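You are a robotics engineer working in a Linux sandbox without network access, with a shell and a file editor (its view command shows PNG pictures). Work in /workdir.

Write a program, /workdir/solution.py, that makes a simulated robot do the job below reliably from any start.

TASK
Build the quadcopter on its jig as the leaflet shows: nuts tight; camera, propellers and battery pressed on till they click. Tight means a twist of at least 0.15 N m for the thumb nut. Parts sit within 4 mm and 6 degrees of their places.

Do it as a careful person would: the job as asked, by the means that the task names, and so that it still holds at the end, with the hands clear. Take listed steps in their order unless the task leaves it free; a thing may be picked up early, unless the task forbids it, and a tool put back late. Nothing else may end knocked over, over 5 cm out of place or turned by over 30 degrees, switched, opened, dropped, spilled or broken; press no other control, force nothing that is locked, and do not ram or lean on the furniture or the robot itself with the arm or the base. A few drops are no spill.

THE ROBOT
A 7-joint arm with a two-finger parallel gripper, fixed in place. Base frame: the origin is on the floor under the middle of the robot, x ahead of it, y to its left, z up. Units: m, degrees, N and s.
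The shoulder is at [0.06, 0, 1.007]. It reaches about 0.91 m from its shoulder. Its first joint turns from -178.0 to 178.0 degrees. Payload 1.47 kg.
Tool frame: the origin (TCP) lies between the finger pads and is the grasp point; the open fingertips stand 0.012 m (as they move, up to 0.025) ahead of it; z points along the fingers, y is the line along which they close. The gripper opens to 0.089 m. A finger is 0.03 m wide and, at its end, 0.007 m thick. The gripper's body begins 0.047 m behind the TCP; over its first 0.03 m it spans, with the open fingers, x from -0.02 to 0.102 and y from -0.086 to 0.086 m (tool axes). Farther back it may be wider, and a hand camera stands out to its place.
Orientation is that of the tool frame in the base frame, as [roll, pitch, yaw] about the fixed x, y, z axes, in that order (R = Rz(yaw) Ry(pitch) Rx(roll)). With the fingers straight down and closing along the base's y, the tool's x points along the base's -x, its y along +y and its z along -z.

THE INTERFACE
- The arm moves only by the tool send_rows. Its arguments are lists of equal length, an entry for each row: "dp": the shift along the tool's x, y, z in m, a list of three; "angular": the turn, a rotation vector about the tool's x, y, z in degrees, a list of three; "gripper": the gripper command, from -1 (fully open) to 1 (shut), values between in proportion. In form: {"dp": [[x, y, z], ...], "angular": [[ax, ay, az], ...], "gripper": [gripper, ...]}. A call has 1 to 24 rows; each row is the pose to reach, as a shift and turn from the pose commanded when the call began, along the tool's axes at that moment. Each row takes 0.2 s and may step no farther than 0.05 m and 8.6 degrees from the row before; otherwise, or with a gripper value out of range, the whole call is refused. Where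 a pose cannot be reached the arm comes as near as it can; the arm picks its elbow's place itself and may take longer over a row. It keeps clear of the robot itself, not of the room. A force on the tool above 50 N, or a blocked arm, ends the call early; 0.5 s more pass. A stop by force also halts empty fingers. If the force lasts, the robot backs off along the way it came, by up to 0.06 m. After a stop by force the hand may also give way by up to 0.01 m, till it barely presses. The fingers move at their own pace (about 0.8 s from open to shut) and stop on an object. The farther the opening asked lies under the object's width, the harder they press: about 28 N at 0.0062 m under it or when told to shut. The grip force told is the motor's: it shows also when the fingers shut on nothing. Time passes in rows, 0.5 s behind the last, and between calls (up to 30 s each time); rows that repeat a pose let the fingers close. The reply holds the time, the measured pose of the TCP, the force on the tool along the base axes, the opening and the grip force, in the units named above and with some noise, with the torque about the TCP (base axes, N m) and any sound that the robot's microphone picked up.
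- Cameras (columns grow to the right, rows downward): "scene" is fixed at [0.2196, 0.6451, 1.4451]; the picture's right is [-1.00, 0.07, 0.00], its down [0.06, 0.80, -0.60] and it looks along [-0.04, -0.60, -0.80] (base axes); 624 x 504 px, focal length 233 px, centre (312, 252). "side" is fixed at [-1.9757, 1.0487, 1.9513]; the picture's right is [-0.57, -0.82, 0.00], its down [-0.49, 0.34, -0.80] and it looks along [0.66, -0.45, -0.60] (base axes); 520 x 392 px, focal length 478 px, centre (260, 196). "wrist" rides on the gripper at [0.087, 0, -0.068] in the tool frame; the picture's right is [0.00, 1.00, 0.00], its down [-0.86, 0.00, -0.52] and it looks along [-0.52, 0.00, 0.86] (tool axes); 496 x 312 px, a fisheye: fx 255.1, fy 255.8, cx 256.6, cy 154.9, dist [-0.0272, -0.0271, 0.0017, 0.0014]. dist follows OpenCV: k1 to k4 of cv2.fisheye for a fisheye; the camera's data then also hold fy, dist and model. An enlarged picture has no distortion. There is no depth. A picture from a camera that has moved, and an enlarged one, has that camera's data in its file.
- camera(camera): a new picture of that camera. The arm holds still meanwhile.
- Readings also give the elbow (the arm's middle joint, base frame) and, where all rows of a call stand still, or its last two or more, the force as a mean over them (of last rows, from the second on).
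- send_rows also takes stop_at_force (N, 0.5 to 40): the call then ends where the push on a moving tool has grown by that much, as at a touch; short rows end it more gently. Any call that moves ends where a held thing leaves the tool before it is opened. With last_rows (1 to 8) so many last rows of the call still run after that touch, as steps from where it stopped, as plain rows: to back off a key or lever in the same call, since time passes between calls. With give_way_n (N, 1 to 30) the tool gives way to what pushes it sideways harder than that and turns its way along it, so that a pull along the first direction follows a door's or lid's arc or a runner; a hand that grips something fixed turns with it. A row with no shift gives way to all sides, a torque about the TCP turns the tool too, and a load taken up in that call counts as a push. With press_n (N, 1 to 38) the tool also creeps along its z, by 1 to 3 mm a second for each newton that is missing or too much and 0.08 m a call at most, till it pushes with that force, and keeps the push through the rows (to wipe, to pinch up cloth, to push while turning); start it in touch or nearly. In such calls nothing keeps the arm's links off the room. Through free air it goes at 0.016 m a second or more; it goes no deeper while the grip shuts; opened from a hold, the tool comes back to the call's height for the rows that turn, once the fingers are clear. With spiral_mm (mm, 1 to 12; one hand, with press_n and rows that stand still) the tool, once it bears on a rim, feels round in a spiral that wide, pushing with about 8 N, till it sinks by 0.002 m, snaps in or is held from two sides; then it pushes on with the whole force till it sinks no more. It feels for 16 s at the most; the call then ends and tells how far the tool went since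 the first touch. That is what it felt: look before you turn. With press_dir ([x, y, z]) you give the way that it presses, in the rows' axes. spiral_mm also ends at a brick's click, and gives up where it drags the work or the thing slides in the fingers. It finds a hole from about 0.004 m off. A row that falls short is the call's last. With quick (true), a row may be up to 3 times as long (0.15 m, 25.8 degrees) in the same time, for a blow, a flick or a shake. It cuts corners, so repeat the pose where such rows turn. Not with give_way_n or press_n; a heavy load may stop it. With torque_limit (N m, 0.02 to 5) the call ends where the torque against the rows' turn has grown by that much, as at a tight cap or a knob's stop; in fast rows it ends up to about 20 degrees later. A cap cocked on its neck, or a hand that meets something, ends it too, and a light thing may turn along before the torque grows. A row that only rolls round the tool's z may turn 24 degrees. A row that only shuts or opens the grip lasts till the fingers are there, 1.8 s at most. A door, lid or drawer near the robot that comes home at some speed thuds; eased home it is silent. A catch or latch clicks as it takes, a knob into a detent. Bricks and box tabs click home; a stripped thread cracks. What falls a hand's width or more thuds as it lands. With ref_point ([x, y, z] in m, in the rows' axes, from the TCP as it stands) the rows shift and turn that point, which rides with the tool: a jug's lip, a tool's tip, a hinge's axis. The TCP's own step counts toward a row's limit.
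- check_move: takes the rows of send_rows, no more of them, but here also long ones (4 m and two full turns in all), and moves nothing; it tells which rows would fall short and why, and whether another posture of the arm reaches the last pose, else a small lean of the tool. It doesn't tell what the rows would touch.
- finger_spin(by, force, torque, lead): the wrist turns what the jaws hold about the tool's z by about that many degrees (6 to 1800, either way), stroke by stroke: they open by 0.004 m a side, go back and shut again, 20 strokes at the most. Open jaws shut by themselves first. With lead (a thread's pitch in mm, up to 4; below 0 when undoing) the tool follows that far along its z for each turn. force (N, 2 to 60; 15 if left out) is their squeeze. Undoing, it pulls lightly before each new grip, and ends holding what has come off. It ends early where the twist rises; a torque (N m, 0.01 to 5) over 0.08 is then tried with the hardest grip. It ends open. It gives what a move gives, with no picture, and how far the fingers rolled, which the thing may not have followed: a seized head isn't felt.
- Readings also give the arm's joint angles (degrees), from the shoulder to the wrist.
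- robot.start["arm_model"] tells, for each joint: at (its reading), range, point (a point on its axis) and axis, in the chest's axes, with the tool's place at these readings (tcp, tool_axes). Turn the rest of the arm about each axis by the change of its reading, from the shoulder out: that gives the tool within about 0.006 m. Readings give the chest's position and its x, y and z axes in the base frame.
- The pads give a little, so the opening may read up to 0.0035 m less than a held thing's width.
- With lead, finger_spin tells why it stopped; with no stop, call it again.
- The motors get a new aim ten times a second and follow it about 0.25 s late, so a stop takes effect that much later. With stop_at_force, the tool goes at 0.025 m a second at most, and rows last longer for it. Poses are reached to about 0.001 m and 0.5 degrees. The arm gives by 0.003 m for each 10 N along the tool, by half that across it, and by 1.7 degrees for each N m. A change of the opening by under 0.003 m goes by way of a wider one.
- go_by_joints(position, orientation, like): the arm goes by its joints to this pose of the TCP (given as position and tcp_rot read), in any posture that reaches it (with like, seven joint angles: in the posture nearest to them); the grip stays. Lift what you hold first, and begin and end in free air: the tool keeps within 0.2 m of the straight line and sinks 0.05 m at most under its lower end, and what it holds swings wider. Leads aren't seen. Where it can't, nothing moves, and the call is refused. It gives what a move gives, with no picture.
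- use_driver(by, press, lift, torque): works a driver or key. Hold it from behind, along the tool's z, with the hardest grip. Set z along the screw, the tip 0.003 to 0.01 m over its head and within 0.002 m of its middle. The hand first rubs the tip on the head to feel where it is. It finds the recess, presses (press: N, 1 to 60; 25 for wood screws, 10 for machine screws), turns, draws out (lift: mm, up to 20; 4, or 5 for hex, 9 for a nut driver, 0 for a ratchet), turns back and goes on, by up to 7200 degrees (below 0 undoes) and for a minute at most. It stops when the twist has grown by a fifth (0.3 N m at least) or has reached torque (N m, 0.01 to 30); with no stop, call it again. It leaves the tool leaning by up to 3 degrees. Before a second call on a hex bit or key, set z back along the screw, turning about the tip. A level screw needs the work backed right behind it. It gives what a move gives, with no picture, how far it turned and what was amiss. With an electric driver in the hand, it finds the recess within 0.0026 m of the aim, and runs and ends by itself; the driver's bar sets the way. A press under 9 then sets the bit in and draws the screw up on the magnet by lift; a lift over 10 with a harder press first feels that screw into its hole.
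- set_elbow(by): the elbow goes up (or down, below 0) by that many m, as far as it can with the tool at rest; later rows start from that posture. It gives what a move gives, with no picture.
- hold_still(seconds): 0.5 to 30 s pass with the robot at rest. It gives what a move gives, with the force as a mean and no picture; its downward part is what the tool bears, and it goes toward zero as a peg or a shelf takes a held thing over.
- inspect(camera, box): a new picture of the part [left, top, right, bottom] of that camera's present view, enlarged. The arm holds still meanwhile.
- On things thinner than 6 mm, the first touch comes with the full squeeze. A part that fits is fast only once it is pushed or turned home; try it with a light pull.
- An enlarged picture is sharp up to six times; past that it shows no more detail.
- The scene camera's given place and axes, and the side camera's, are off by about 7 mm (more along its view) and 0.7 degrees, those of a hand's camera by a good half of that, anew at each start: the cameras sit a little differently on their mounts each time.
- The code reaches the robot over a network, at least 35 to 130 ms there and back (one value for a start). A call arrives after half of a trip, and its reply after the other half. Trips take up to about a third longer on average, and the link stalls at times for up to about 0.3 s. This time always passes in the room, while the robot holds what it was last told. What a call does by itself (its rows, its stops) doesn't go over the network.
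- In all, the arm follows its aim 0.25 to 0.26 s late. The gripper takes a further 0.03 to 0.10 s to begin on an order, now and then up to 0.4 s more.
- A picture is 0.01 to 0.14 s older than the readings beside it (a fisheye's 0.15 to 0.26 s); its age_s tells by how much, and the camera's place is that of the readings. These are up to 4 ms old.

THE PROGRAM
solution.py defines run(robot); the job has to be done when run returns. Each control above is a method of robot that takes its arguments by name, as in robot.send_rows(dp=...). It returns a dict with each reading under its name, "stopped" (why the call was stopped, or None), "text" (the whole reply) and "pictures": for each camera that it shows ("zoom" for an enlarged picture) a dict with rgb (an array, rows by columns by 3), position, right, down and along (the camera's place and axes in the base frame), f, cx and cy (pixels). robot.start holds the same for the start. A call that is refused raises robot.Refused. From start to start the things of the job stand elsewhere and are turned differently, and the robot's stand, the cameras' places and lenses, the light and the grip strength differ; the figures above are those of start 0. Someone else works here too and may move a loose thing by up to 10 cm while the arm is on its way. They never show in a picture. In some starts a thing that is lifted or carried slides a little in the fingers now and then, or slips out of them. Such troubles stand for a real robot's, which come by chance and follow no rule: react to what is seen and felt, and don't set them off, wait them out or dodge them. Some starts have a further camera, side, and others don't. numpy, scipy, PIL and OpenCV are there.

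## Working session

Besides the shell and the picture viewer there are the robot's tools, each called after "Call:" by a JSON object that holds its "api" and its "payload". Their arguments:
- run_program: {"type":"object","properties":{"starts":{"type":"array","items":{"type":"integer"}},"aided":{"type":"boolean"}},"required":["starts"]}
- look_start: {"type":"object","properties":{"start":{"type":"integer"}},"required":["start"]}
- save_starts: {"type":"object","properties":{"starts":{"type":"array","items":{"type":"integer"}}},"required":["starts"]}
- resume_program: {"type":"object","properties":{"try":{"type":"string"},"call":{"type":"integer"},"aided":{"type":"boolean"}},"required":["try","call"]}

Start 0 reads:
time_s: 0.0
position: [0.4506, -0.1062, 1.0527]
tcp_rot: [-180.0, 0.0, 180.0]
ft_force: [-1.7, 0.1, 0.0]
moment: [0.02, 0.0, -0.01]
opening: 0.0891
grip_force: 0.0
joint angles: [-99.6, -43.6, 60.3, 115.2, 36.8, 90.1, 132.1]
elbow: [0.1386, 0.1734, 1.2374]
chest position: [-0.0, 0.0, 1.0071]
chest axes: [[1.0, 0.0, 0.0], [0.0, 1.0, 0.0], [0.0, 0.0, 1.0]]
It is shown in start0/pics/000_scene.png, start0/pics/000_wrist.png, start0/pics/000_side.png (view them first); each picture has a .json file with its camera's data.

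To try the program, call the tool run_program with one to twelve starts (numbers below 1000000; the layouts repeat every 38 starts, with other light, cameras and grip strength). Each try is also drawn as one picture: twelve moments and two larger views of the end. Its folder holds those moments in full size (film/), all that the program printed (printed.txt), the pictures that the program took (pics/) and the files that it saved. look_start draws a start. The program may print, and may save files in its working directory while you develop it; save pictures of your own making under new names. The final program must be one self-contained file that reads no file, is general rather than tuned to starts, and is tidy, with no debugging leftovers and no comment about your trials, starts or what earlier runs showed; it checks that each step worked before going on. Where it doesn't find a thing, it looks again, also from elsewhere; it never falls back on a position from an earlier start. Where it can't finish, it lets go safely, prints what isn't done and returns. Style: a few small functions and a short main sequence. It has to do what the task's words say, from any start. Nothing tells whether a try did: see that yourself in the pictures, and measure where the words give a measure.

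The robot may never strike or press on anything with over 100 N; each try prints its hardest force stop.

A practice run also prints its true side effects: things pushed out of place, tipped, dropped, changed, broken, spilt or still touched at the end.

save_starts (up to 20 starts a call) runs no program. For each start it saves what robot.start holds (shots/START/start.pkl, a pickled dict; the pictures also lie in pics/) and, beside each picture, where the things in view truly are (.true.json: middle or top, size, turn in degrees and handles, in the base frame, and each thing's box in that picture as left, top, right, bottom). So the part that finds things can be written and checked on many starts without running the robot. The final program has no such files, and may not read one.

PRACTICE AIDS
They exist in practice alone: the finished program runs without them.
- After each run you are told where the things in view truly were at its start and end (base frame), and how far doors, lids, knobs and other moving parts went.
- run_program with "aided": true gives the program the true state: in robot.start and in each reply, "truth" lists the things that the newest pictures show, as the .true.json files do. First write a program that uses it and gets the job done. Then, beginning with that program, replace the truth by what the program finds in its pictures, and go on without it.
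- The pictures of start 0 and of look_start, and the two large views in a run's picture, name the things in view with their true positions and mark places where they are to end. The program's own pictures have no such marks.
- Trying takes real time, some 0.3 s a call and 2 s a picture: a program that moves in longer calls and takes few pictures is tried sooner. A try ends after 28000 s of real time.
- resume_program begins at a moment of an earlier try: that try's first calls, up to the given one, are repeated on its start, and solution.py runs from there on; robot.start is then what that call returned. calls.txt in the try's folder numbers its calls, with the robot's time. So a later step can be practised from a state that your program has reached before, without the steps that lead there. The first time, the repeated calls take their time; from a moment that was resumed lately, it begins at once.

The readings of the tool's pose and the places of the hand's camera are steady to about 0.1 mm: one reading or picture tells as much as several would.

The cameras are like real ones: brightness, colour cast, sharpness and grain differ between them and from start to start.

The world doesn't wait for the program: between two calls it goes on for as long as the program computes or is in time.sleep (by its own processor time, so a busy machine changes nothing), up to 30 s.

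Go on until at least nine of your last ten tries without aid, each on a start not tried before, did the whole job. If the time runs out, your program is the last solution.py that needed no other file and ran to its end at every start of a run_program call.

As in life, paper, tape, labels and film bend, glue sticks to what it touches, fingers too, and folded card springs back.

```bash
cd /workdir; ls -laR . | head -50; cat start0/pics/*.json; nproc; free -g; python3 --version; pip list 2>/dev/null | head -50
```

```text
.:
total 16
drwxr-xr-x  4 agent agent 4096 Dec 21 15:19 .
drwxr-xr-x 22 root  root  4096 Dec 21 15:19 ..
drwxr-xr-x  2 agent agent 4096 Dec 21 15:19 pics
drwxr-xr-x  3 agent agent 4096 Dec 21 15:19 start0

./pics:
total 8
drwxr-xr-x 2 agent agent 4096 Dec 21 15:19 .
drwxr-xr-x 4 agent agent 4096 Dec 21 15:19 ..

./start0:
total 12
drwxr-xr-x 3 agent agent 4096 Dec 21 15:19 .
drwxr-xr-x 4 agent agent 4096 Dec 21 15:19 ..
drwxr-xr-x 2 agent agent 4096 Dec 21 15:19 pics

./start0/pics:
total 972
drwxr-xr-x 2 agent agent   4096 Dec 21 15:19 .
drwxr-xr-x 3 agent agent   4096 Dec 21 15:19 ..
-rw-r--r-- 1 agent agent    198 Jan  1  1970 000_scene.json
-rw-r--r-- 1 agent agent 453813 Jan  1  1970 000_scene.png
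-rw-r--r-- 1 agent agent    199 Jan  1  1970 000_side.json
-rw-r--r-- 1 agent agent 310780 Jan  1  1970 000_side.png
-rw-r--r-- 1 agent agent    272 Jan  1  1970 000_wrist.json
-rw-r--r-- 1 agent agent 207596 Jan  1  1970 000_wrist.png
{"position": [0.2196, 0.6451, 1.4451], "right": [-0.9972, 0.0744, 0.0], "down": [0.0595, 0.7976, -0.6002], "along": [-0.0447, -0.5985, -0.7999], "f": 233.3, "cx": 312.0, "cy": 252.0, "age_s": 0.054}{"position": [-1.9757, 1.0487, 1.9513], "right": [-0.5664, -0.8241, 0.0], "down": [-0.4923, 0.3384, -0.802], "along": [0.6609, -0.4543, -0.5973], "f": 478.5, "cx": 260.0, "cy": 196.0, "age_s": 0.057}{"position": [0.3634, -0.1058, 1.1211], "right": [-0.001, 1.0, -0.0003], "down": [0.8567, 0.001, 0.5158], "along": [0.5158, 0.0002, -0.8567], "f": 255.1, "cx": 256.6, "cy": 154.9, "fy": 255.8, "dist": [-0.0272, -0.0271, 0.0017, 0.0014], "model": "fisheye", "age_s": 0.233}2
               total        used        free      shared  buff/cache   available
Mem:               3           0           3           0           0           3
Swap:              0           0           0
Python 3.13.15
```

View /workdir/start0/pics/000_scene.png

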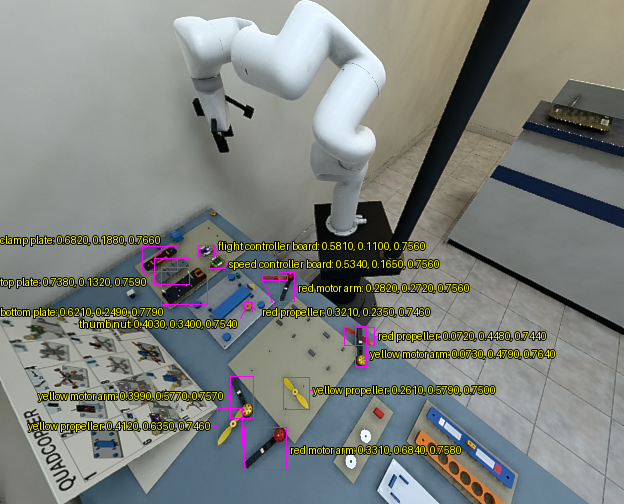

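View /workdir/start0/pics/000_wrist.png

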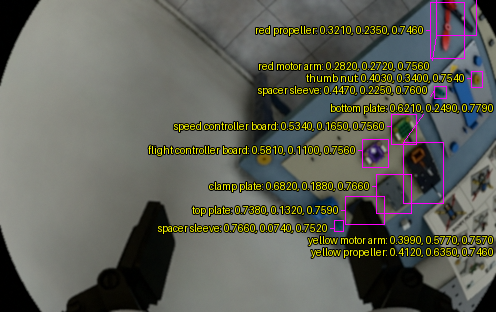

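View /workdir/start0/pics/000_side.png

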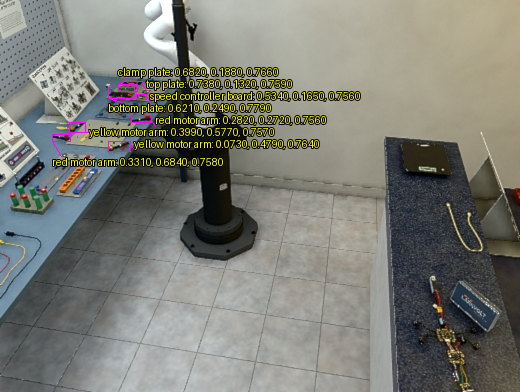

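Call:
{"api": "save_starts", "payload": {"starts": [0,1,2,3,4,5,6,7,8,9,10,11,12,13,14,15,16,17,18,19]}}

```text
shots/0: start.pkl, pics/000_scene.true.json, pics/000_wrist.true.json, pics/000_side.true.json
shots/1: start.pkl, pics/000_scene.true.json, pics/000_wrist.true.json, pics/000_side.true.json
shots/2: start.pkl, pics/000_scene.true.json, pics/000_wrist.true.json, pics/000_side.true.json
shots/3: start.pkl, pics/000_scene.true.json, pics/000_wrist.true.json, pics/000_side.true.json
shots/4: start.pkl, pics/000_scene.true.json, pics/000_wrist.true.json, pics/000_side.true.json
shots/5: start.pkl, pics/000_scene.true.json, pics/000_wrist.true.json, pics/000_side.true.json
shots/6: start.pkl, pics/000_scene.true.json, pics/000_wrist.true.json, pics/000_side.true.json
shots/7: start.pkl, pics/000_scene.true.json, pics/000_wrist.true.json, pics/000_side.true.json
shots/8: start.pkl, pics/000_scene.true.json, pics/000_wrist.true.json, pics/000_side.true.json
shots/9: start.pkl, pics/000_scene.true.json, pics/000_wrist.true.json, pics/000_side.true.json
shots/10: start.pkl, pics/000_scene.true.json, pics/000_wrist.true.json, pics/000_side.true.json
shots/11: start.pkl, pics/000_scene.true.json, pics/000_wrist.true.json, pics/000_side.true.json
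shots/12: start.pkl, pics/000_scene.true.json, pics/000_wrist.true.json, pics/000_side.true.json
shots/13: start.pkl, pics/000_scene.true.json, pics/000_wrist.true.json, pics/000_side.true.json
shots/14: start.pkl, pics/000_scene.true.json, pics/000_wrist.true.json, pics/000_side.true.json
shots/15: start.pkl, pics/000_scene.true.json, pics/000_wrist.true.json, pics/000_side.true.json
shots/16: start.pkl, pics/000_scene.true.json, pics/000_wrist.true.json, pics/000_side.true.json
shots/17: start.pkl, pics/000_scene.true.json, pics/000_wrist.true.json, pics/000_side.true.json
shots/18: start.pkl, pics/000_scene.true.json, pics/000_wrist.true.json, pics/000_side.true.json
shots/19: start.pkl, pics/000_scene.true.json, pics/000_wrist.true.json, pics/000_side.true.json
```

Call:
{"api": "look_start", "payload": {"start": 1}}

```text
time_s: 0.0
position: [0.3978, 0.2367, 1.0518]
tcp_rot: [180.0, 0.0, 180.0]
ft_force: [-0.6, 0.4, -0.2]
moment: [0.03, 0.0, -0.01]
opening: 0.0889
grip_force: 0.0
joint angles: [46.5, -13.2, -10.2, 116.7, -2.4, 76.4, -142.9]
elbow: [0.0566, -0.0191, 1.3033]
chest position: [0.0001, -0.0001, 1.0071]
chest axes: [[1.0, 0.0, 0.0], [0.0, 1.0, 0.0], [0.0, 0.0, 1.0]]
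pictures: runs/002_start1/pics/000_scene.png, runs/002_start1/pics/000_wrist.png, runs/002_start1/pics/000_side.png
```

View /workdir/runs/002_start1/pics/000_scene.png

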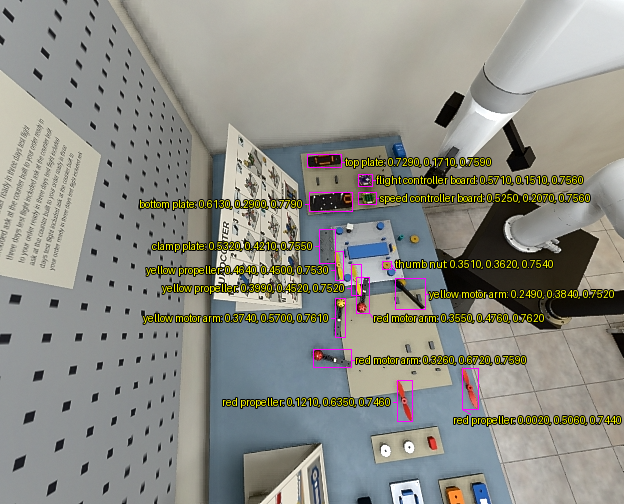

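```bash
cd /workdir; mkdir -p tmp; cat > tmp/mont.py <<'E'
import pickle,numpy as np,cv2,sys
for k in range(5):
    ims=[]
    for s in range(k*4,k*4+4):
        d=pickle.load(open(f'shots/{s}/start.pkl','rb'))
        im=d['pictures']['scene']['rgb'][...,::-1].copy()
        im=cv2.resize(im,(936,756),interpolation=cv2.INTER_CUBIC)
        cv2.putText(im,str(s),(10,30),0,1,(0,0,255),2)
        ims.append(im)
        print(s,d['position'],d['joint angles'],d['pictures']['scene']['position'],d['pictures']['scene']['f'],d['pictures']['scene']['rgb'].shape,d['chest position'],list(d['pictures']), d['pictures']['wrist']['f'],d['pictures']['wrist']['cx'],d['pictures']['wrist']['rgb'].shape)
    cv2.imwrite(f'tmp/m{k}.png',np.vstack([np.hstack(ims[:2]),np.hstack(ims[2:])]))
E
python3 tmp/mont.py
```

```text
0 [0.4506, -0.1062, 1.0527] [-99.6, -43.6, 60.3, 115.2, 36.8, 90.1, 132.1] [0.2196 0.6451 1.4451] 233.3 (504, 624, 3) [-0.0, 0.0, 1.0071] ['scene', 'wrist', 'side'] 255.1 256.6 (312, 496, 3)
1 [0.3978, 0.2367, 1.0518] [46.5, -13.2, -10.2, 116.7, -2.4, 76.4, -142.9] [0.4016 0.6479 1.444 ] 238.0 (504, 624, 3) [0.0001, -0.0001, 1.0071] ['scene', 'wrist', 'side'] 255.1 256.6 (312, 496, 3)
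2 [0.3623, 0.2612, 1.0886] [43.1, -15.3, -1.9, 112.8, -0.5, 82.5, -138.7] [0.0556 0.5009 1.2859] 226.1 (504, 624, 3) [-0.0002, -0.0, 1.0071] ['scene', 'wrist', 'side'] 255.1 256.6 (312, 496, 3)
3 [0.3469, 0.3827, 1.08] [50.7, -0.1, 2.4, 98.5, 0.0, 81.6, -126.9] [0.0542 0.4992 1.2847] 209.1 (504, 624, 3) [0.0001, -0.0001, 1.007] ['scene', 'wrist', 'side'] 255.1 256.6 (312, 496, 3)
4 [0.3361, -0.3086, 1.0593] [-48.3, -12.6, 0.1, 115.1, 0.0, 77.5, 131.8] [0.4011 0.4944 1.4458] 302.0 (504, 624, 3) [0.0001, 0.0, 1.007] ['scene', 'wrist', 'side'] 255.1 256.6 (312, 496, 3)
5 [0.472, 0.2449, 1.0913] [23.4, 0.3, 7.4, 96.2, -0.1, 83.5, -149.2] [0.056  0.5001 1.2885] 238.7 (504, 624, 3) [-0.0001, -0.0001, 1.007] ['scene', 'wrist', 'side'] 255.1 256.6 (312, 496, 3)
6 [0.2034, 0.4355, 1.0113] [68.8, -3.6, 2.9, 113.6, 0.2, 70.0, -108.4] [0.3994 0.6478 1.2838] 209.1 (504, 624, 3) [0.0, 0.0002, 1.0071] ['scene', 'wrist', 'side'] 255.1 256.6 (312, 496, 3)
7 [0.273, 0.4067, 1.0503] [60.0, -4.0, 2.3, 107.7, 0.2, 76.3, -117.8] [0.3988 0.6475 1.4441] 272.9 (504, 624, 3) [-0.0001, -0.0, 1.007] ['scene', 'wrist', 'side'] 255.1 256.6 (312, 496, 3)
8 [0.3538, 0.1082, 1.0915] [66.0, -39.3, -30.6, 124.7, -18.8, 90.4, -138.8] [0.0525 0.4999 1.284 ] 209.1 (504, 624, 3) [-0.0001, 0.0, 1.007] ['scene', 'wrist', 'side'] 255.1 256.6 (312, 496, 3)
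9 [0.2297, 0.3155, 1.0393] [62.5, -23.6, -0.7, 128.0, -0.3, 75.5, -118.0] [0.3995 0.4983 1.2837] 209.1 (504, 624, 3) [0.0, 0.0, 1.007] ['scene', 'wrist', 'side'] 255.1 256.6 (312, 496, 3)
10 [0.4478, -0.1644, 1.0336] [-44.6, -11.9, 19.6, 117.8, 4.2, 73.4, 153.5] [0.0526 0.4969 1.4446] 227.2 (504, 624, 3) [0.0, -0.0, 1.0069] ['scene', 'wrist', 'side'] 255.1 256.6 (312, 496, 3)
11 [0.316, 0.359, 1.0369] [53.7, -7.4, 0.8, 113.5, 0.1, 73.9, -125.6] [0.4001 0.647  1.4442] 285.1 (504, 624, 3) [0.0, 0.0001, 1.007] ['scene', 'wrist', 'side'] 255.1 256.6 (312, 496, 3)
12 [0.1793, 0.441, 1.0037] [71.4, -3.7, 3.4, 115.0, 0.2, 68.7, -105.3] [0.2209 0.6483 1.4437] 253.4 (504, 624, 3) [0.0, -0.0001, 1.007] ['scene', 'wrist', 'side'] 255.1 256.6 (312, 496, 3)
13 [0.2577, 0.2509, 0.989] [51.7, -30.6, 0.0, 141.6, 0.0, 69.1, -128.3] [0.3996 0.6455 1.2849] 272.7 (504, 624, 3) [-0.0001, 0.0, 1.0069] ['scene', 'wrist', 'side'] 255.1 256.6 (312, 496, 3)
14 [0.4516, -0.1021, 0.9981] [-101.9, -50.2, 64.6, 122.4, 44.1, 86.3, 127.9] [0.2236 0.6462 1.4455] 269.2 (504, 624, 3) [-0.0001, -0.0001, 1.007] ['scene', 'wrist', 'side'] 255.1 256.6 (312, 496, 3)
15 [0.3992, 0.0023, 1.0636] [75.3, -51.7, -47.6, 124.0, -35.6, 95.2, -142.7] [0.0541 0.497  1.2853] 209.1 (504, 624, 3) [-0.0, 0.0001, 1.0068] ['scene', 'wrist', 'side'] 255.1 256.6 (312, 496, 3)
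16 [0.4146, -0.0114, 1.0877] [75.2, -47.8, -48.7, 117.6, -34.1, 96.9, -147.0] [0.054  0.6472 1.4451] 244.8 (504, 624, 3) [-0.0, -0.0, 1.007] ['scene', 'wrist', 'side'] 255.1 256.6 (312, 496, 3)
17 [0.444, -0.1311, 1.0029] [-103.5, -45.8, 64.3, 122.1, 40.5, 83.9, 126.6] [0.2217 0.4943 1.286 ] 290.9 (504, 624, 3) [0.0, 0.0001, 1.0071] ['scene', 'wrist', 'side'] 255.1 256.6 (312, 496, 3)
18 [0.4445, 0.1285, 1.0281] [93.0, -34.2, -59.2, 120.0, -29.4, 80.5, -135.8] [0.0553 0.4959 1.287 ] 270.3 (504, 624, 3) [-0.0001, 0.0001, 1.0071] ['scene', 'wrist', 'side'] 255.1 256.6 (312, 496, 3)
19 [0.4298, 0.1523, 1.0083] [70.4, -20.6, -42.2, 125.1, -14.5, 71.1, -145.1] [0.0547 0.6462 1.2918] 290.2 (504, 624, 3) [0.0, -0.0001, 1.0069] ['scene', 'wrist', 'side'] 255.1 256.6 (312, 496, 3)
```

View /workdir/tmp/m0.png

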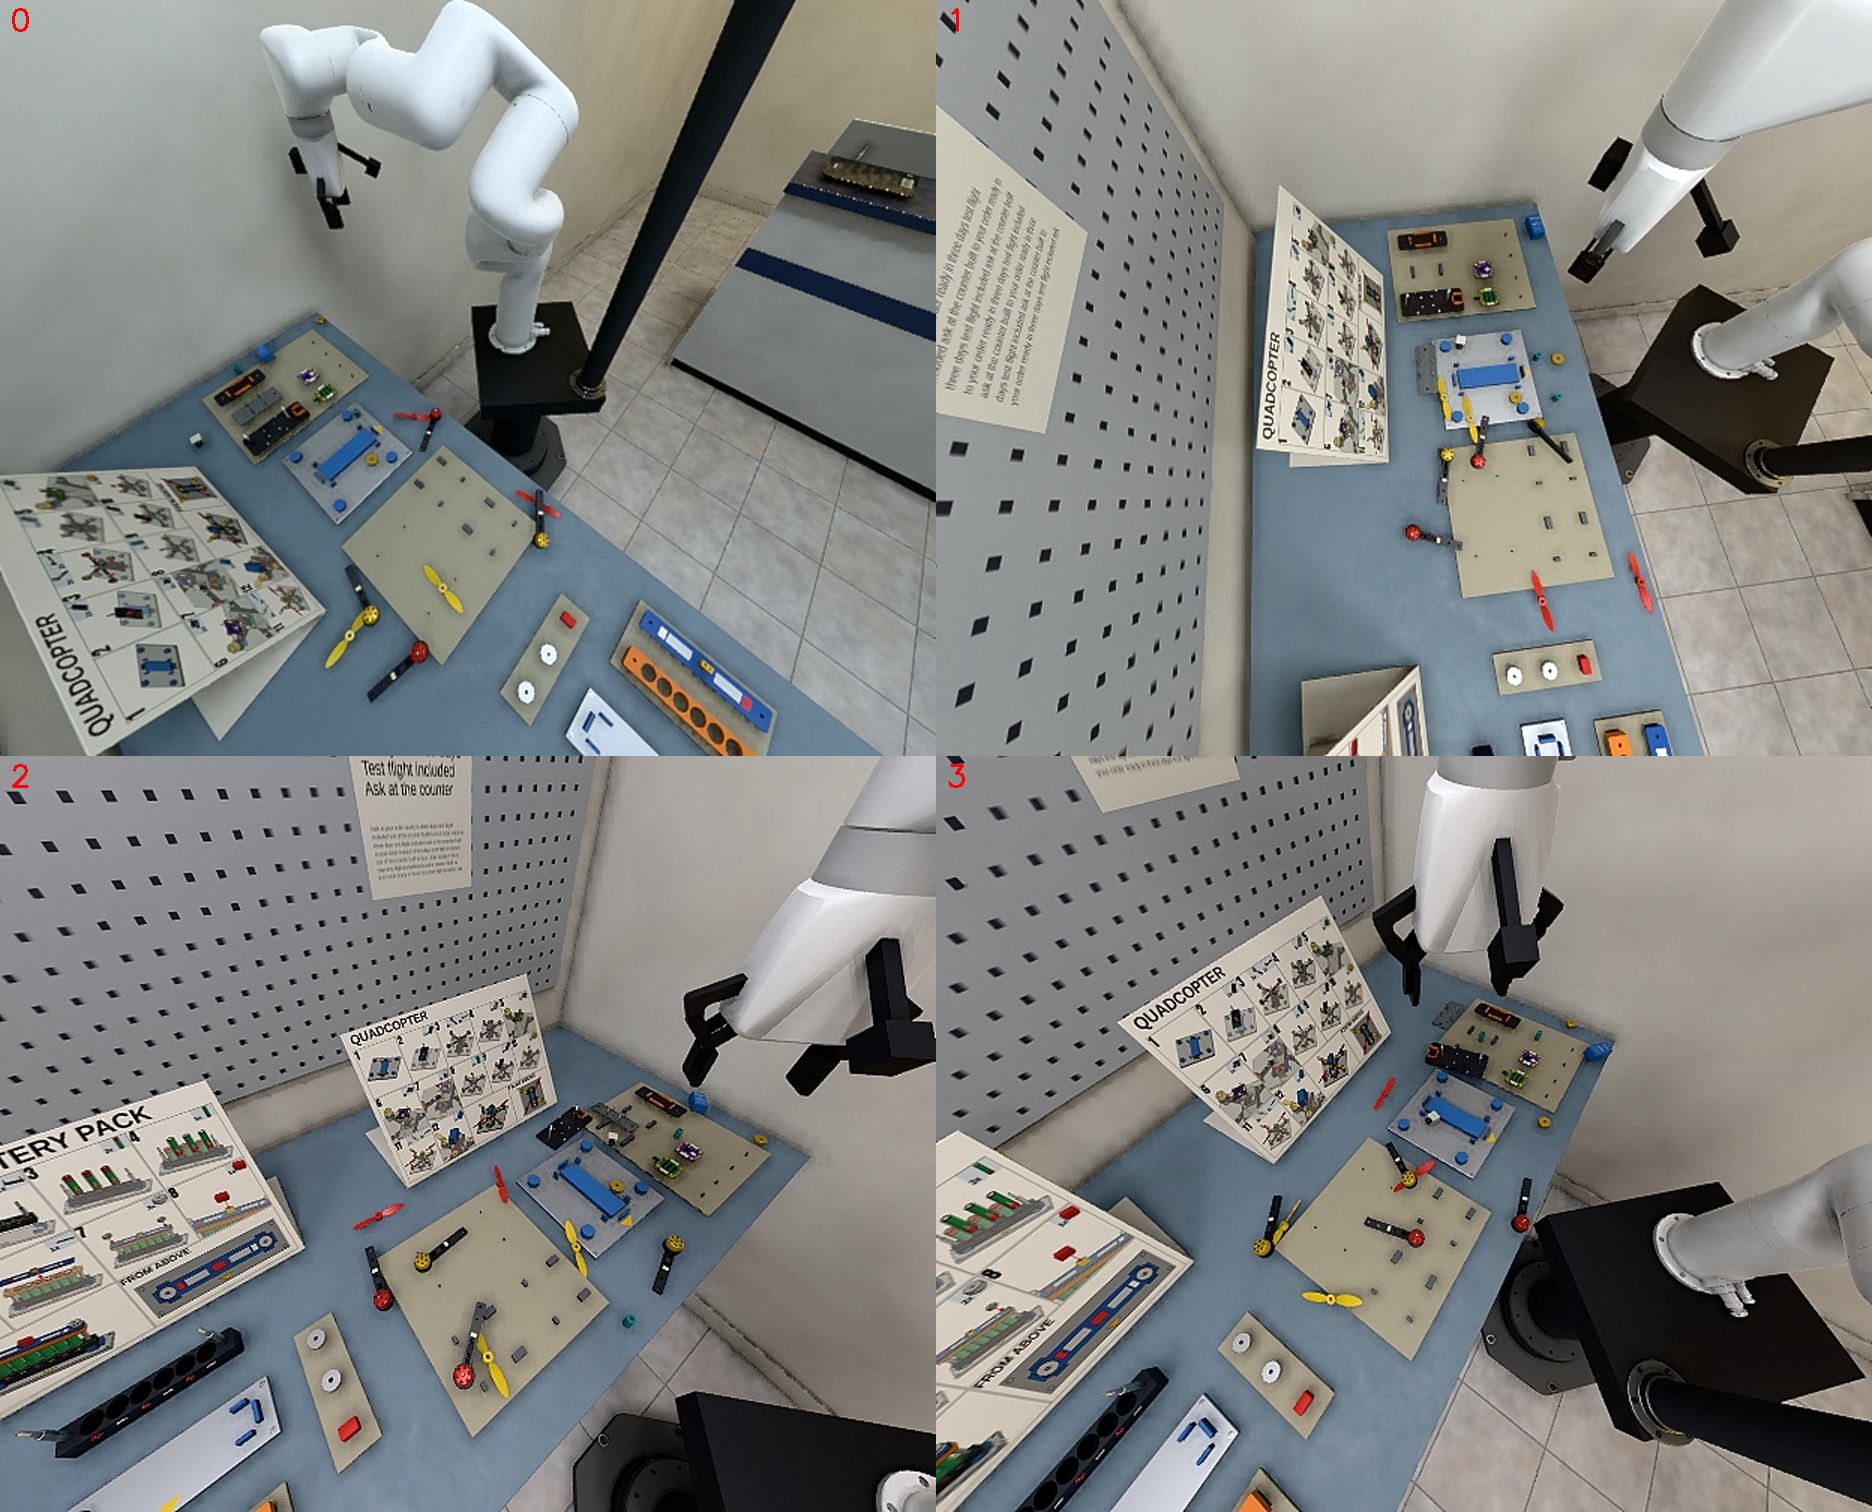

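View /workdir/tmp/m1.png

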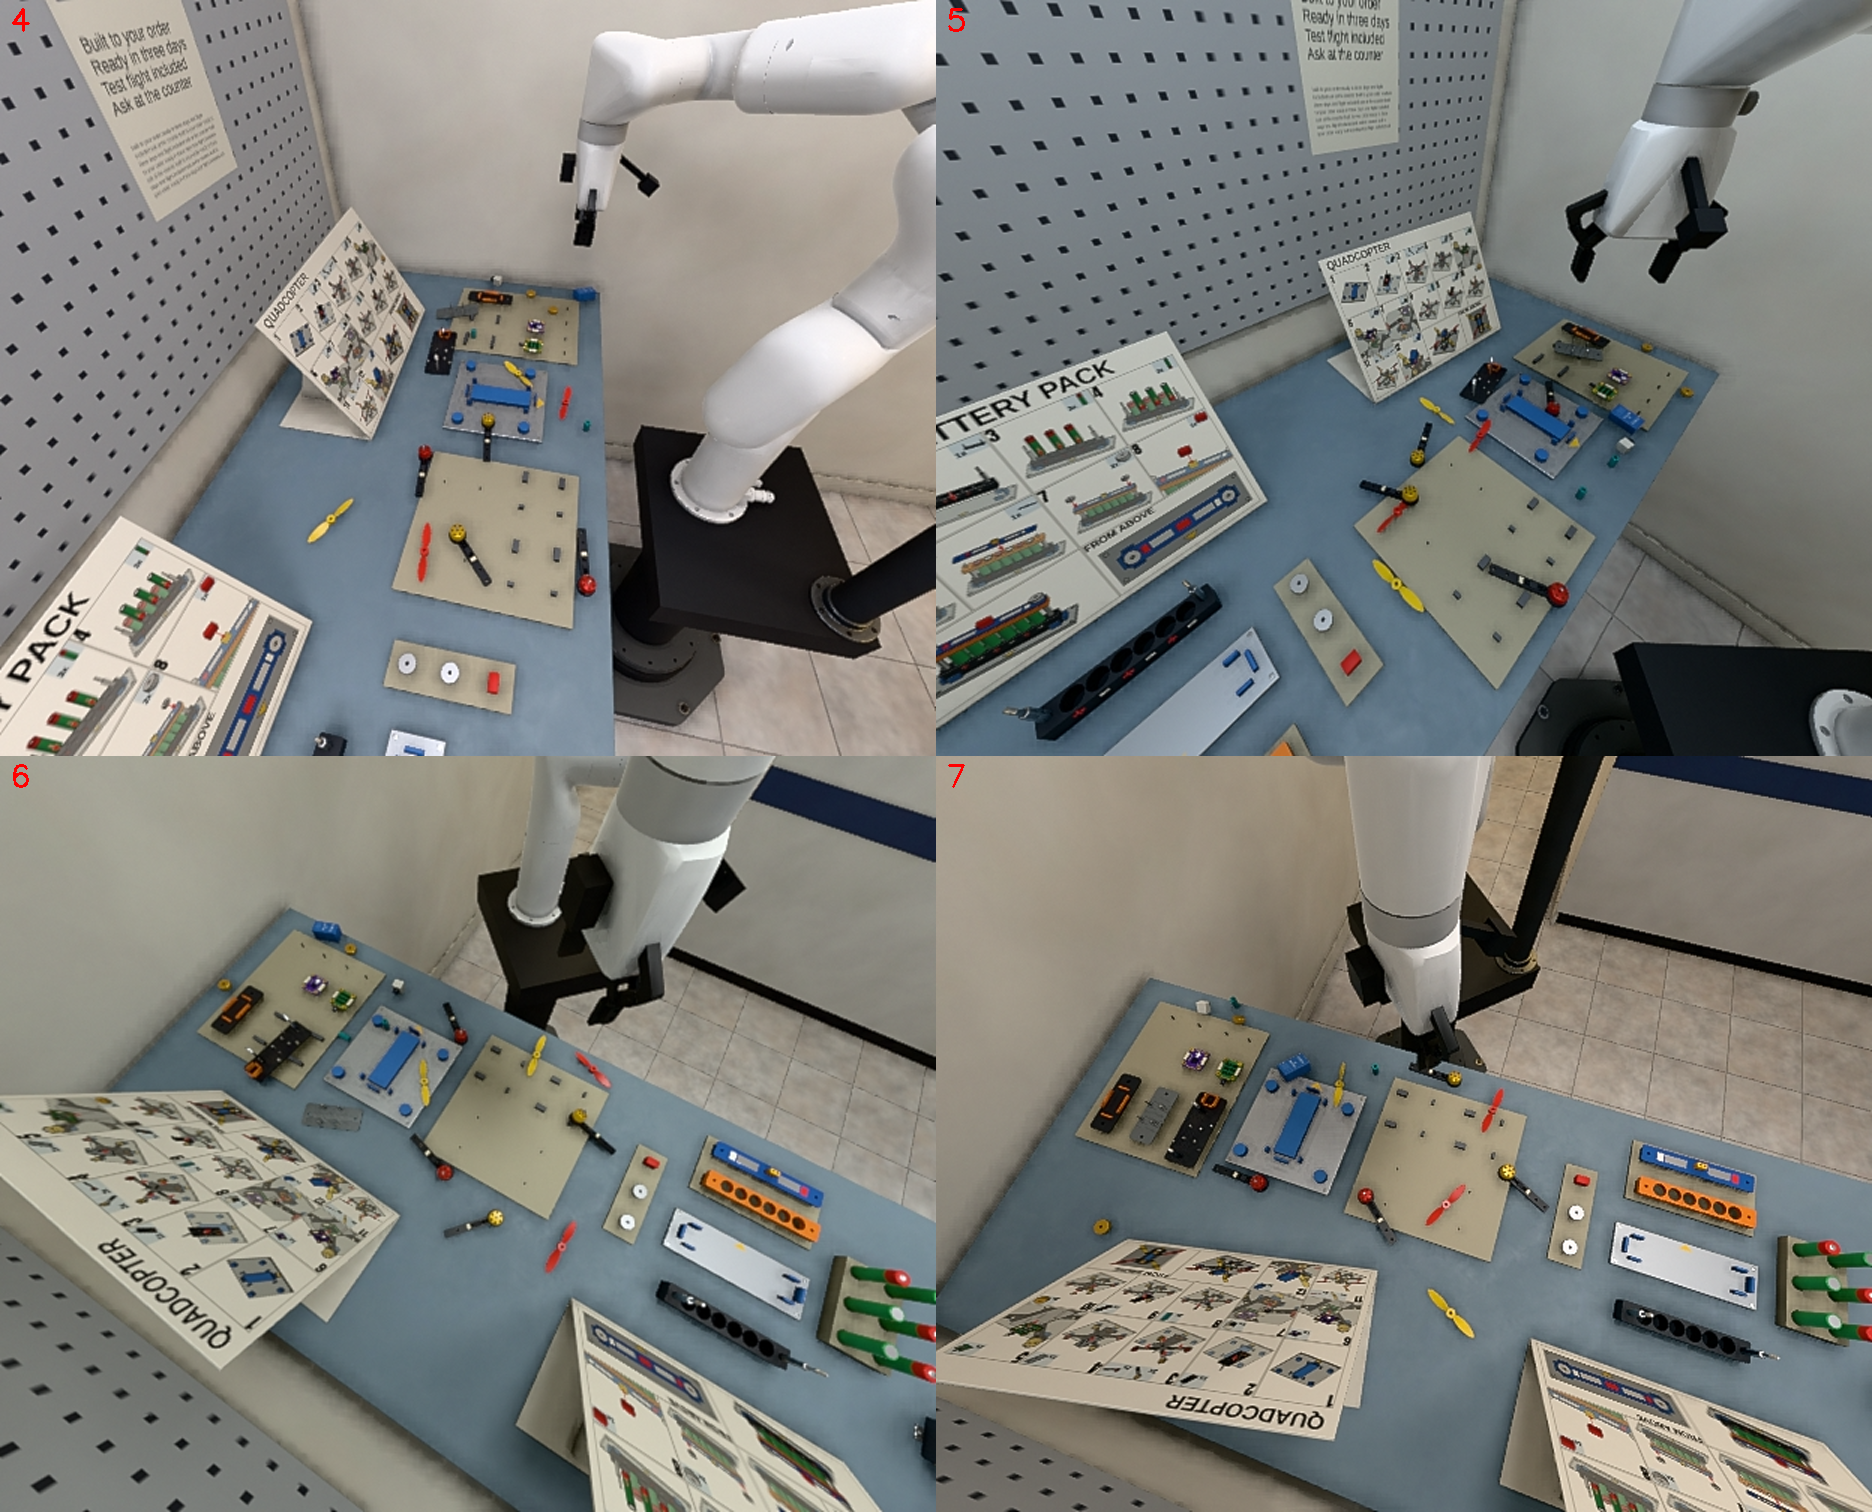

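```bash
cd /workdir; cat > tmp/tr.py <<'E'
import json,sys,glob
for s in map(int,sys.argv[1:]):
    seen={}
    for f in glob.glob(f'shots/{s}/pics/*.true.json'):
        for t in json.load(open(f))['things']:
            seen[(t['name'],tuple(t['centre']))]=t
    print('start',s)
    for k in sorted(seen):
        t=seen[k]; print('  ',t['name'],t['centre'],t['size'],t['yaw'],t['tilt'],t['foot_top_z'],{a:b for a,b in t.items() if a not in('name','centre','size','yaw','tilt','foot_top_z','box')} or '')
E
python3 tmp/tr.py 1 2 3
```

```text
start 1
   bottom plate [0.613, 0.29, 0.779] [0.058, 0.138, 0.049] -46.0 0 [0.755, 0.804] 
   clamp plate [0.532, 0.421, 0.755] [0.044, 0.108, 0.022] 40.0 12 [0.74, 0.771] 
   flight controller board [0.571, 0.151, 0.756] [0.041, 0.041, 0.008] -46.0 0 [0.752, 0.76] 
   red motor arm [0.326, 0.672, 0.759] [0.104, 0.028, 0.03] 23.0 4 [0.74, 0.778] 
   red motor arm [0.355, 0.476, 0.762] [0.104, 0.028, 0.03] 114.0 1 [0.746, 0.779] 
   red propeller [0.002, 0.506, 0.744] [0.096, 0.015, 0.009] 136.0 0 [0.74, 0.749] 
   red propeller [0.121, 0.635, 0.746] [0.096, 0.015, 0.009] 141.0 12 [0.736, 0.756] 
   spacer sleeve [0.285, 0.309, 0.752] [0.011, 0.011, 0.024] -104.0 0 [0.74, 0.764] 
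   spacer sleeve [0.363, 0.257, 0.752] [0.011, 0.011, 0.024] 117.0 0 [0.74, 0.764] 
   speed controller board [0.525, 0.207, 0.756] [0.041, 0.054, 0.008] -46.0 0 [0.752, 0.76] 
   thumb nut [0.351, 0.362, 0.754] [0.023, 0.023, 0.013] -102.0 0 [0.748, 0.761] 
   top plate [0.729, 0.171, 0.759] [0.042, 0.116, 0.009] -46.0 0 [0.755, 0.764] 
   yellow motor arm [0.249, 0.384, 0.752] [0.104, 0.028, 0.03] -9.0 98 [0.736, 0.769] 
   yellow motor arm [0.374, 0.57, 0.761] [0.104, 0.028, 0.03] -60.0 0 [0.746, 0.776] 
   yellow propeller [0.399, 0.452, 0.752] [0.096, 0.015, 0.009] -38.0 0 [0.748, 0.757] 
   yellow propeller [0.464, 0.45, 0.753] [0.096, 0.015, 0.009] 140.0 6 [0.744, 0.762] 
start 2
   bottom plate [0.625, 0.362, 0.768] [0.058, 0.138, 0.049] 50.0 3 [0.74, 0.797] 
   clamp plate [0.673, 0.246, 0.761] [0.044, 0.108, 0.022] 139.0 12 [0.746, 0.777] 
   flight controller board [0.578, 0.115, 0.756] [0.041, 0.041, 0.008] -45.0 0 [0.752, 0.76] 
   red motor arm [0.168, 0.506, 0.766] [0.104, 0.028, 0.03] 173.0 6 [0.746, 0.787] 
   red motor arm [0.237, 0.667, 0.76] [0.104, 0.028, 0.03] -146.0 8 [0.739, 0.781] 
   red propeller [0.344, 0.703, 0.744] [0.096, 0.015, 0.009] -52.0 0 [0.74, 0.749] 
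   red propeller [0.447, 0.491, 0.746] [0.096, 0.015, 0.009] -166.0 16 [0.736, 0.757] 
   spacer sleeve [0.231, 0.289, 0.752] [0.011, 0.011, 0.024] 40.0 0 [0.74, 0.764] 
   spacer sleeve [0.627, 0.124, 0.758] [0.011, 0.011, 0.024] 12.0 0 [0.746, 0.77] 
   speed controller board [0.532, 0.171, 0.756] [0.041, 0.054, 0.008] -45.0 0 [0.752, 0.76] 
   thumb nut [0.465, 0.275, 0.754] [0.023, 0.023, 0.013] 57.0 0 [0.748, 0.761] 
   top plate [0.736, 0.136, 0.759] [0.042, 0.116, 0.009] -45.0 0 [0.755, 0.764] 
   yellow motor arm [0.299, 0.576, 0.761] [0.104, 0.028, 0.03] 140.0 0 [0.746, 0.776] 
   yellow motor arm [0.329, 0.213, 0.755] [0.104, 0.028, 0.03] -27.0 0 [0.74, 0.771] 
   yellow propeller [0.157, 0.482, 0.751] [0.096, 0.015, 0.009] 40.0 1 [0.745, 0.756] 
   yellow propeller [0.336, 0.356, 0.746] [0.096, 0.015, 0.009] 19.0 7 [0.736, 0.756] 
start 3
   bottom plate [0.534, 0.281, 0.776] [0.058, 0.138, 0.049] 147.0 18 [0.74, 0.812] 
   clamp plate [0.709, 0.247, 0.751] [0.044, 0.108, 0.022] 47.0 0 [0.74, 0.762] 
   flight controller board [0.51, 0.11, 0.756] [0.041, 0.041, 0.008] -45.0 0 [0.752, 0.76] 
   red motor arm [0.184, 0.484, 0.761] [0.104, 0.028, 0.03] -120.0 0 [0.746, 0.776] 
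   red motor arm [0.189, 0.249, 0.755] [0.104, 0.028, 0.03] 149.0 0 [0.74, 0.771] 
   red propeller [0.274, 0.43, 0.751] [0.096, 0.015, 0.009] -66.0 6 [0.742, 0.76] 
   red propeller [0.478, 0.453, 0.744] [0.096, 0.015, 0.009] 143.0 0 [0.74, 0.749] 
   spacer sleeve [0.578, 0.059, 0.758] [0.011, 0.011, 0.024] -6.0 0 [0.746, 0.77] 
   spacer sleeve [0.598, 0.197, 0.758] [0.011, 0.011, 0.024] -82.0 0 [0.746, 0.77] 
   speed controller board [0.464, 0.165, 0.756] [0.041, 0.054, 0.008] -45.0 0 [0.752, 0.76] 
   thumb nut [0.342, 0.144, 0.746] [0.023, 0.023, 0.013] 39.0 0 [0.74, 0.753] 
   top plate [0.668, 0.132, 0.759] [0.042, 0.116, 0.009] -45.0 0 [0.755, 0.764] 
   yellow motor arm [0.233, 0.689, 0.758] [0.104, 0.028, 0.03] 169.0 15 [0.738, 0.777] 
   yellow motor arm [0.3, 0.455, 0.766] [0.104, 0.028, 0.03] -164.0 14 [0.744, 0.788] 
   yellow propeller [0.102, 0.593, 0.75] [0.096, 0.015, 0.009] -105.0 21 [0.734, 0.766] 
   yellow propeller [0.227, 0.665, 0.748] [0.096, 0.015, 0.009] -36.0 36 [0.734, 0.761] 
```

```bash
cd /workdir; cat > tmp/base.py <<'E'
import numpy as np, cv2, pickle
from scipy.spatial.transform import Rotation as Rot
def pose(r):
    return np.array(r['position']), Rot.from_euler('xyz', r['tcp_rot'], degrees=True).as_matrix()
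def down(yaw, pitch=0):
    # tool x horizontal along yaw+180
    R=Rot.from_euler('z',yaw,degrees=True).as_matrix()@np.diag([-1.,1,-1])
    return R@Rot.from_euler('y',pitch,degrees=True).as_matrix()
class A:
    def __init__(s,robot):
        s.r=robot; s.last=robot.start; s.g=-1
    def move(s,p,R,g=None,step=0.045,astep=8,**kw):
        if g is not None: s.g=g
        while True:
            p0,R0=pose(s.last)
            dp=R0.T@(np.array(p)-p0); rv=Rot.from_matrix(R0.T@R).as_rotvec(degrees=True)
            n=max(1,int(np.ceil(max(np.linalg.norm(dp)/step,np.linalg.norm(rv)/astep))))
            m=min(n,24)
            s.last=s.r.send_rows(dp=[list(dp*(i+1)/n) for i in range(m)],angular=[list(rv*(i+1)/n) for i in range(m)],gripper=[s.g]*m,**kw)
            if m==n or s.last['stopped']: return s.last
E
cat tmp/base.py > solution.py; cat >> solution.py <<'E'
def run(robot):
    a=A(robot)
    r=a.move([0.42,0.36,1.0],down(42,-25))
    print(r['text'], list(r['pictures']))
    r=robot.camera(camera='wrist'); print(r['text'])
    r=robot.camera(camera='scene')
    for b in ([100,20,400,220],[150,50,233,102],[200,100,260,160],[200,60,300,260]):
        r=robot.inspect(camera='wrist',box=b); print(r['text'], {k:(v if k!='rgb' else v.shape) for k,v in r['pictures']['zoom'].items()})
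    r=robot.inspect(camera='scene',box=[220,140,380,290]); print(r['text'], {k:(v if k!='rgb' else v.shape) for k,v in r['pictures']['zoom'].items()})
E
```

```text
(no output)
```

Call:
{"api": "run_program", "payload": {"starts": [2], "aided": true}}

```text
start 2: the program ran to its end; ended at 3 s after 8 calls; force stops 0; side effects: none; picture: runs/003_start2/film.png
truly, at the start (base frame, m): bottom plate middle [0.625, 0.362, 0.768], turned 50.0 degrees; red motor arm middle [0.237, 0.667, 0.76], turned -146.0 degrees; yellow motor arm middle [0.299, 0.576, 0.761], turned 140.0 degrees; yellow motor arm middle [0.329, 0.213, 0.755], turned -27.0 degrees; red motor arm middle [0.168, 0.506, 0.766], turned 173.0 degrees; spacer sleeve middle [0.231, 0.289, 0.752], turned 40.0 degrees; spacer sleeve middle [0.627, 0.124, 0.758], turned 12.0 degrees; clamp plate middle [0.673, 0.246, 0.761], turned 139.0 degrees; speed controller board middle [0.532, 0.171, 0.756], turned -45.0 degrees; flight controller board middle [0.578, 0.115, 0.756], turned -45.0 degrees; top plate middle [0.736, 0.136, 0.759], turned -45.0 degrees; red propeller middle [0.447, 0.491, 0.746], turned -166.0 degrees; yellow propeller middle [0.336, 0.356, 0.746], turned 19.0 degrees; yellow propeller middle [0.157, 0.482, 0.751], turned 40.0 degrees; red propeller middle [0.344, 0.703, 0.744], turned -52.0 degrees; thumb nut middle [0.465, 0.275, 0.754], turned 57.0 degrees
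truly, at the end (base frame, m): bottom plate middle [0.625, 0.362, 0.768], turned 50.0 degrees; red motor arm middle [0.237, 0.667, 0.76], turned -146.0 degrees; yellow motor arm middle [0.299, 0.576, 0.761], turned 140.0 degrees; yellow motor arm middle [0.329, 0.213, 0.755], turned -27.0 degrees; red motor arm middle [0.168, 0.506, 0.766], turned 173.0 degrees; spacer sleeve middle [0.231, 0.289, 0.752], turned 40.0 degrees; spacer sleeve middle [0.627, 0.124, 0.758], turned 12.0 degrees; clamp plate middle [0.673, 0.246, 0.761], turned 139.0 degrees; speed controller board middle [0.532, 0.171, 0.756], turned -45.0 degrees; flight controller board middle [0.578, 0.115, 0.756], turned -45.0 degrees; top plate middle [0.736, 0.136, 0.759], turned -45.0 degrees; red propeller middle [0.447, 0.491, 0.746], turned -166.0 degrees; yellow propeller middle [0.336, 0.356, 0.746], turned 19.0 degrees; yellow propeller middle [0.157, 0.482, 0.751], turned 40.0 degrees; red propeller middle [0.344, 0.703, 0.744], turned -52.0 degrees; thumb nut middle [0.465, 0.275, 0.754], turned 57.0 degrees
time_s: 2.0
position: [0.4198, 0.3611, 1.0003]
tcp_rot: [-179.8, 24.9, -138.2]
ft_force: [0.6, 1.2, 0.5]
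moment: [0.0, -0.03, 0.02]
opening: 0.0885
grip_force: 0.0
joint angles: [48.9, -9.3, -3.2, 130.7, -4.1, 33.8, -173.4]
elbow: [0.0656, 0.0017, 1.303]
joints allow a turn about the tool's z of: [360.0, 0.0]
chest position: [-0.0002, -0.0, 1.0071]
chest axes: [[1.0, 0.0, 0.0], [0.0, 1.0, 0.0], [0.0, 0.0, 1.0]] []
taken
1.23 times; it has an f, cx and cy of its own {'position': array([0.3406, 0.2892, 1.0259]), 'right': array([-0.6643,  0.7475, -0.0018]), 'down': array([0.4152, 0.3709, 0.8307]), 'along': array([ 0.6215,  0.5511, -0.5567]), 'f': 314.2, 'cx': 263.4, 'cy': 312.6, 'age_s': 0.156, 'rgb': (496, 496, 3)}
5.02 times; it has an f, cx and cy of its own {'position': array([0.3406, 0.2892, 1.0259]), 'right': array([-0.6641,  0.7476, -0.0016]), 'down': array([0.4152, 0.3706, 0.8308]), 'along': array([ 0.6217,  0.5511, -0.5565]), 'f': 1281.0, 'cx': 616.5, 'cy': 685.2, 'age_s': 0.156, 'rgb': (496, 496, 3)}
7.25 times; it has an f, cx and cy of its own {'position': array([0.3405, 0.2892, 1.0259]), 'right': array([-0.6641,  0.7477, -0.0015]), 'down': array([0.4152, 0.3704, 0.8309]), 'along': array([ 0.6218,  0.5511, -0.5564]), 'f': 1850.3, 'cx': 448.2, 'cy': 434.7, 'age_s': 0.159, 'rgb': (496, 496, 3)}
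2.30 times; it has an f, cx and cy of its own {'position': array([0.3405, 0.2891, 1.0259]), 'right': array([-0.6639,  0.7479, -0.0013]), 'down': array([0.4153, 0.3701, 0.831 ]), 'along': array([ 0.622 ,  0.5512, -0.5562]), 'f': 586.4, 'cx': 264.8, 'cy': 233.5, 'age_s': 0.183, 'rgb': (496, 496, 3)}
3.36 times; it has an f, cx and cy of its own {'position': array([0.0556, 0.5009, 1.2859]), 'right': array([ 0.1527, -0.9883,  0.    ]), 'down': array([-0.7031, -0.1087, -0.7027]), 'along': array([ 0.6945,  0.1073, -0.7115]), 'f': 759.7, 'cx': 352.3, 'cy': 376.3, 'age_s': 0.092, 'rgb': (504, 624, 3)}
```

```bash
cd /workdir; ls -R runs/003_start2; cat runs/003_start2/calls.txt; cd runs/003_start2/pics; python3 -c "
import cv2,glob,numpy as np
fs=sorted(glob.glob('*.png')); print(fs)
ims=[cv2.imread(f) for f in fs if not f.startswith('000')]
ims=[cv2.copyMakeBorder(i,0,504-i.shape[0],0,624-i.shape[1],0) for i in ims]
while len(ims)%3: ims.append(ims[0]*0)
cv2.imwrite('/workdir/tmp/a.png',np.vstack([np.hstack(ims[i:i+3]) for i in range(0,len(ims),3)]))"
```

```text
runs/003_start2:
calls.txt
film
film.png
pics
printed.txt
solution.py

runs/003_start2/film:
00_0s.png
01_0s.png
02_0s.png
03_2s.png
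04_2s.png
05_2s.png
06_2s.png
07_2s.png
08_2s.png
09_3s.png
10_3s.png
11_3s.png

runs/003_start2/pics:
000_scene.json
000_scene.png
000_side.json
000_side.png
000_wrist.json
000_wrist.png
002_wrist.json
002_wrist.png
003_scene.json
003_scene.png
004_zoom.json
004_zoom.png
005_zoom.json
005_zoom.png
006_zoom.json
006_zoom.png
007_zoom.json
007_zoom.png
008_zoom.json
008_zoom.png
1 2.0 s send_rows
2 2.1 s camera
3 2.1 s camera
4 2.2 s inspect
5 2.3 s inspect
6 2.4 s inspect
7 2.7 s inspect
8 2.8 s inspect
['000_scene.png', '000_side.png', '000_wrist.png', '002_wrist.png', '003_scene.png', '004_zoom.png', '005_zoom.png', '006_zoom.png', '007_zoom.png', '008_zoom.png']
```

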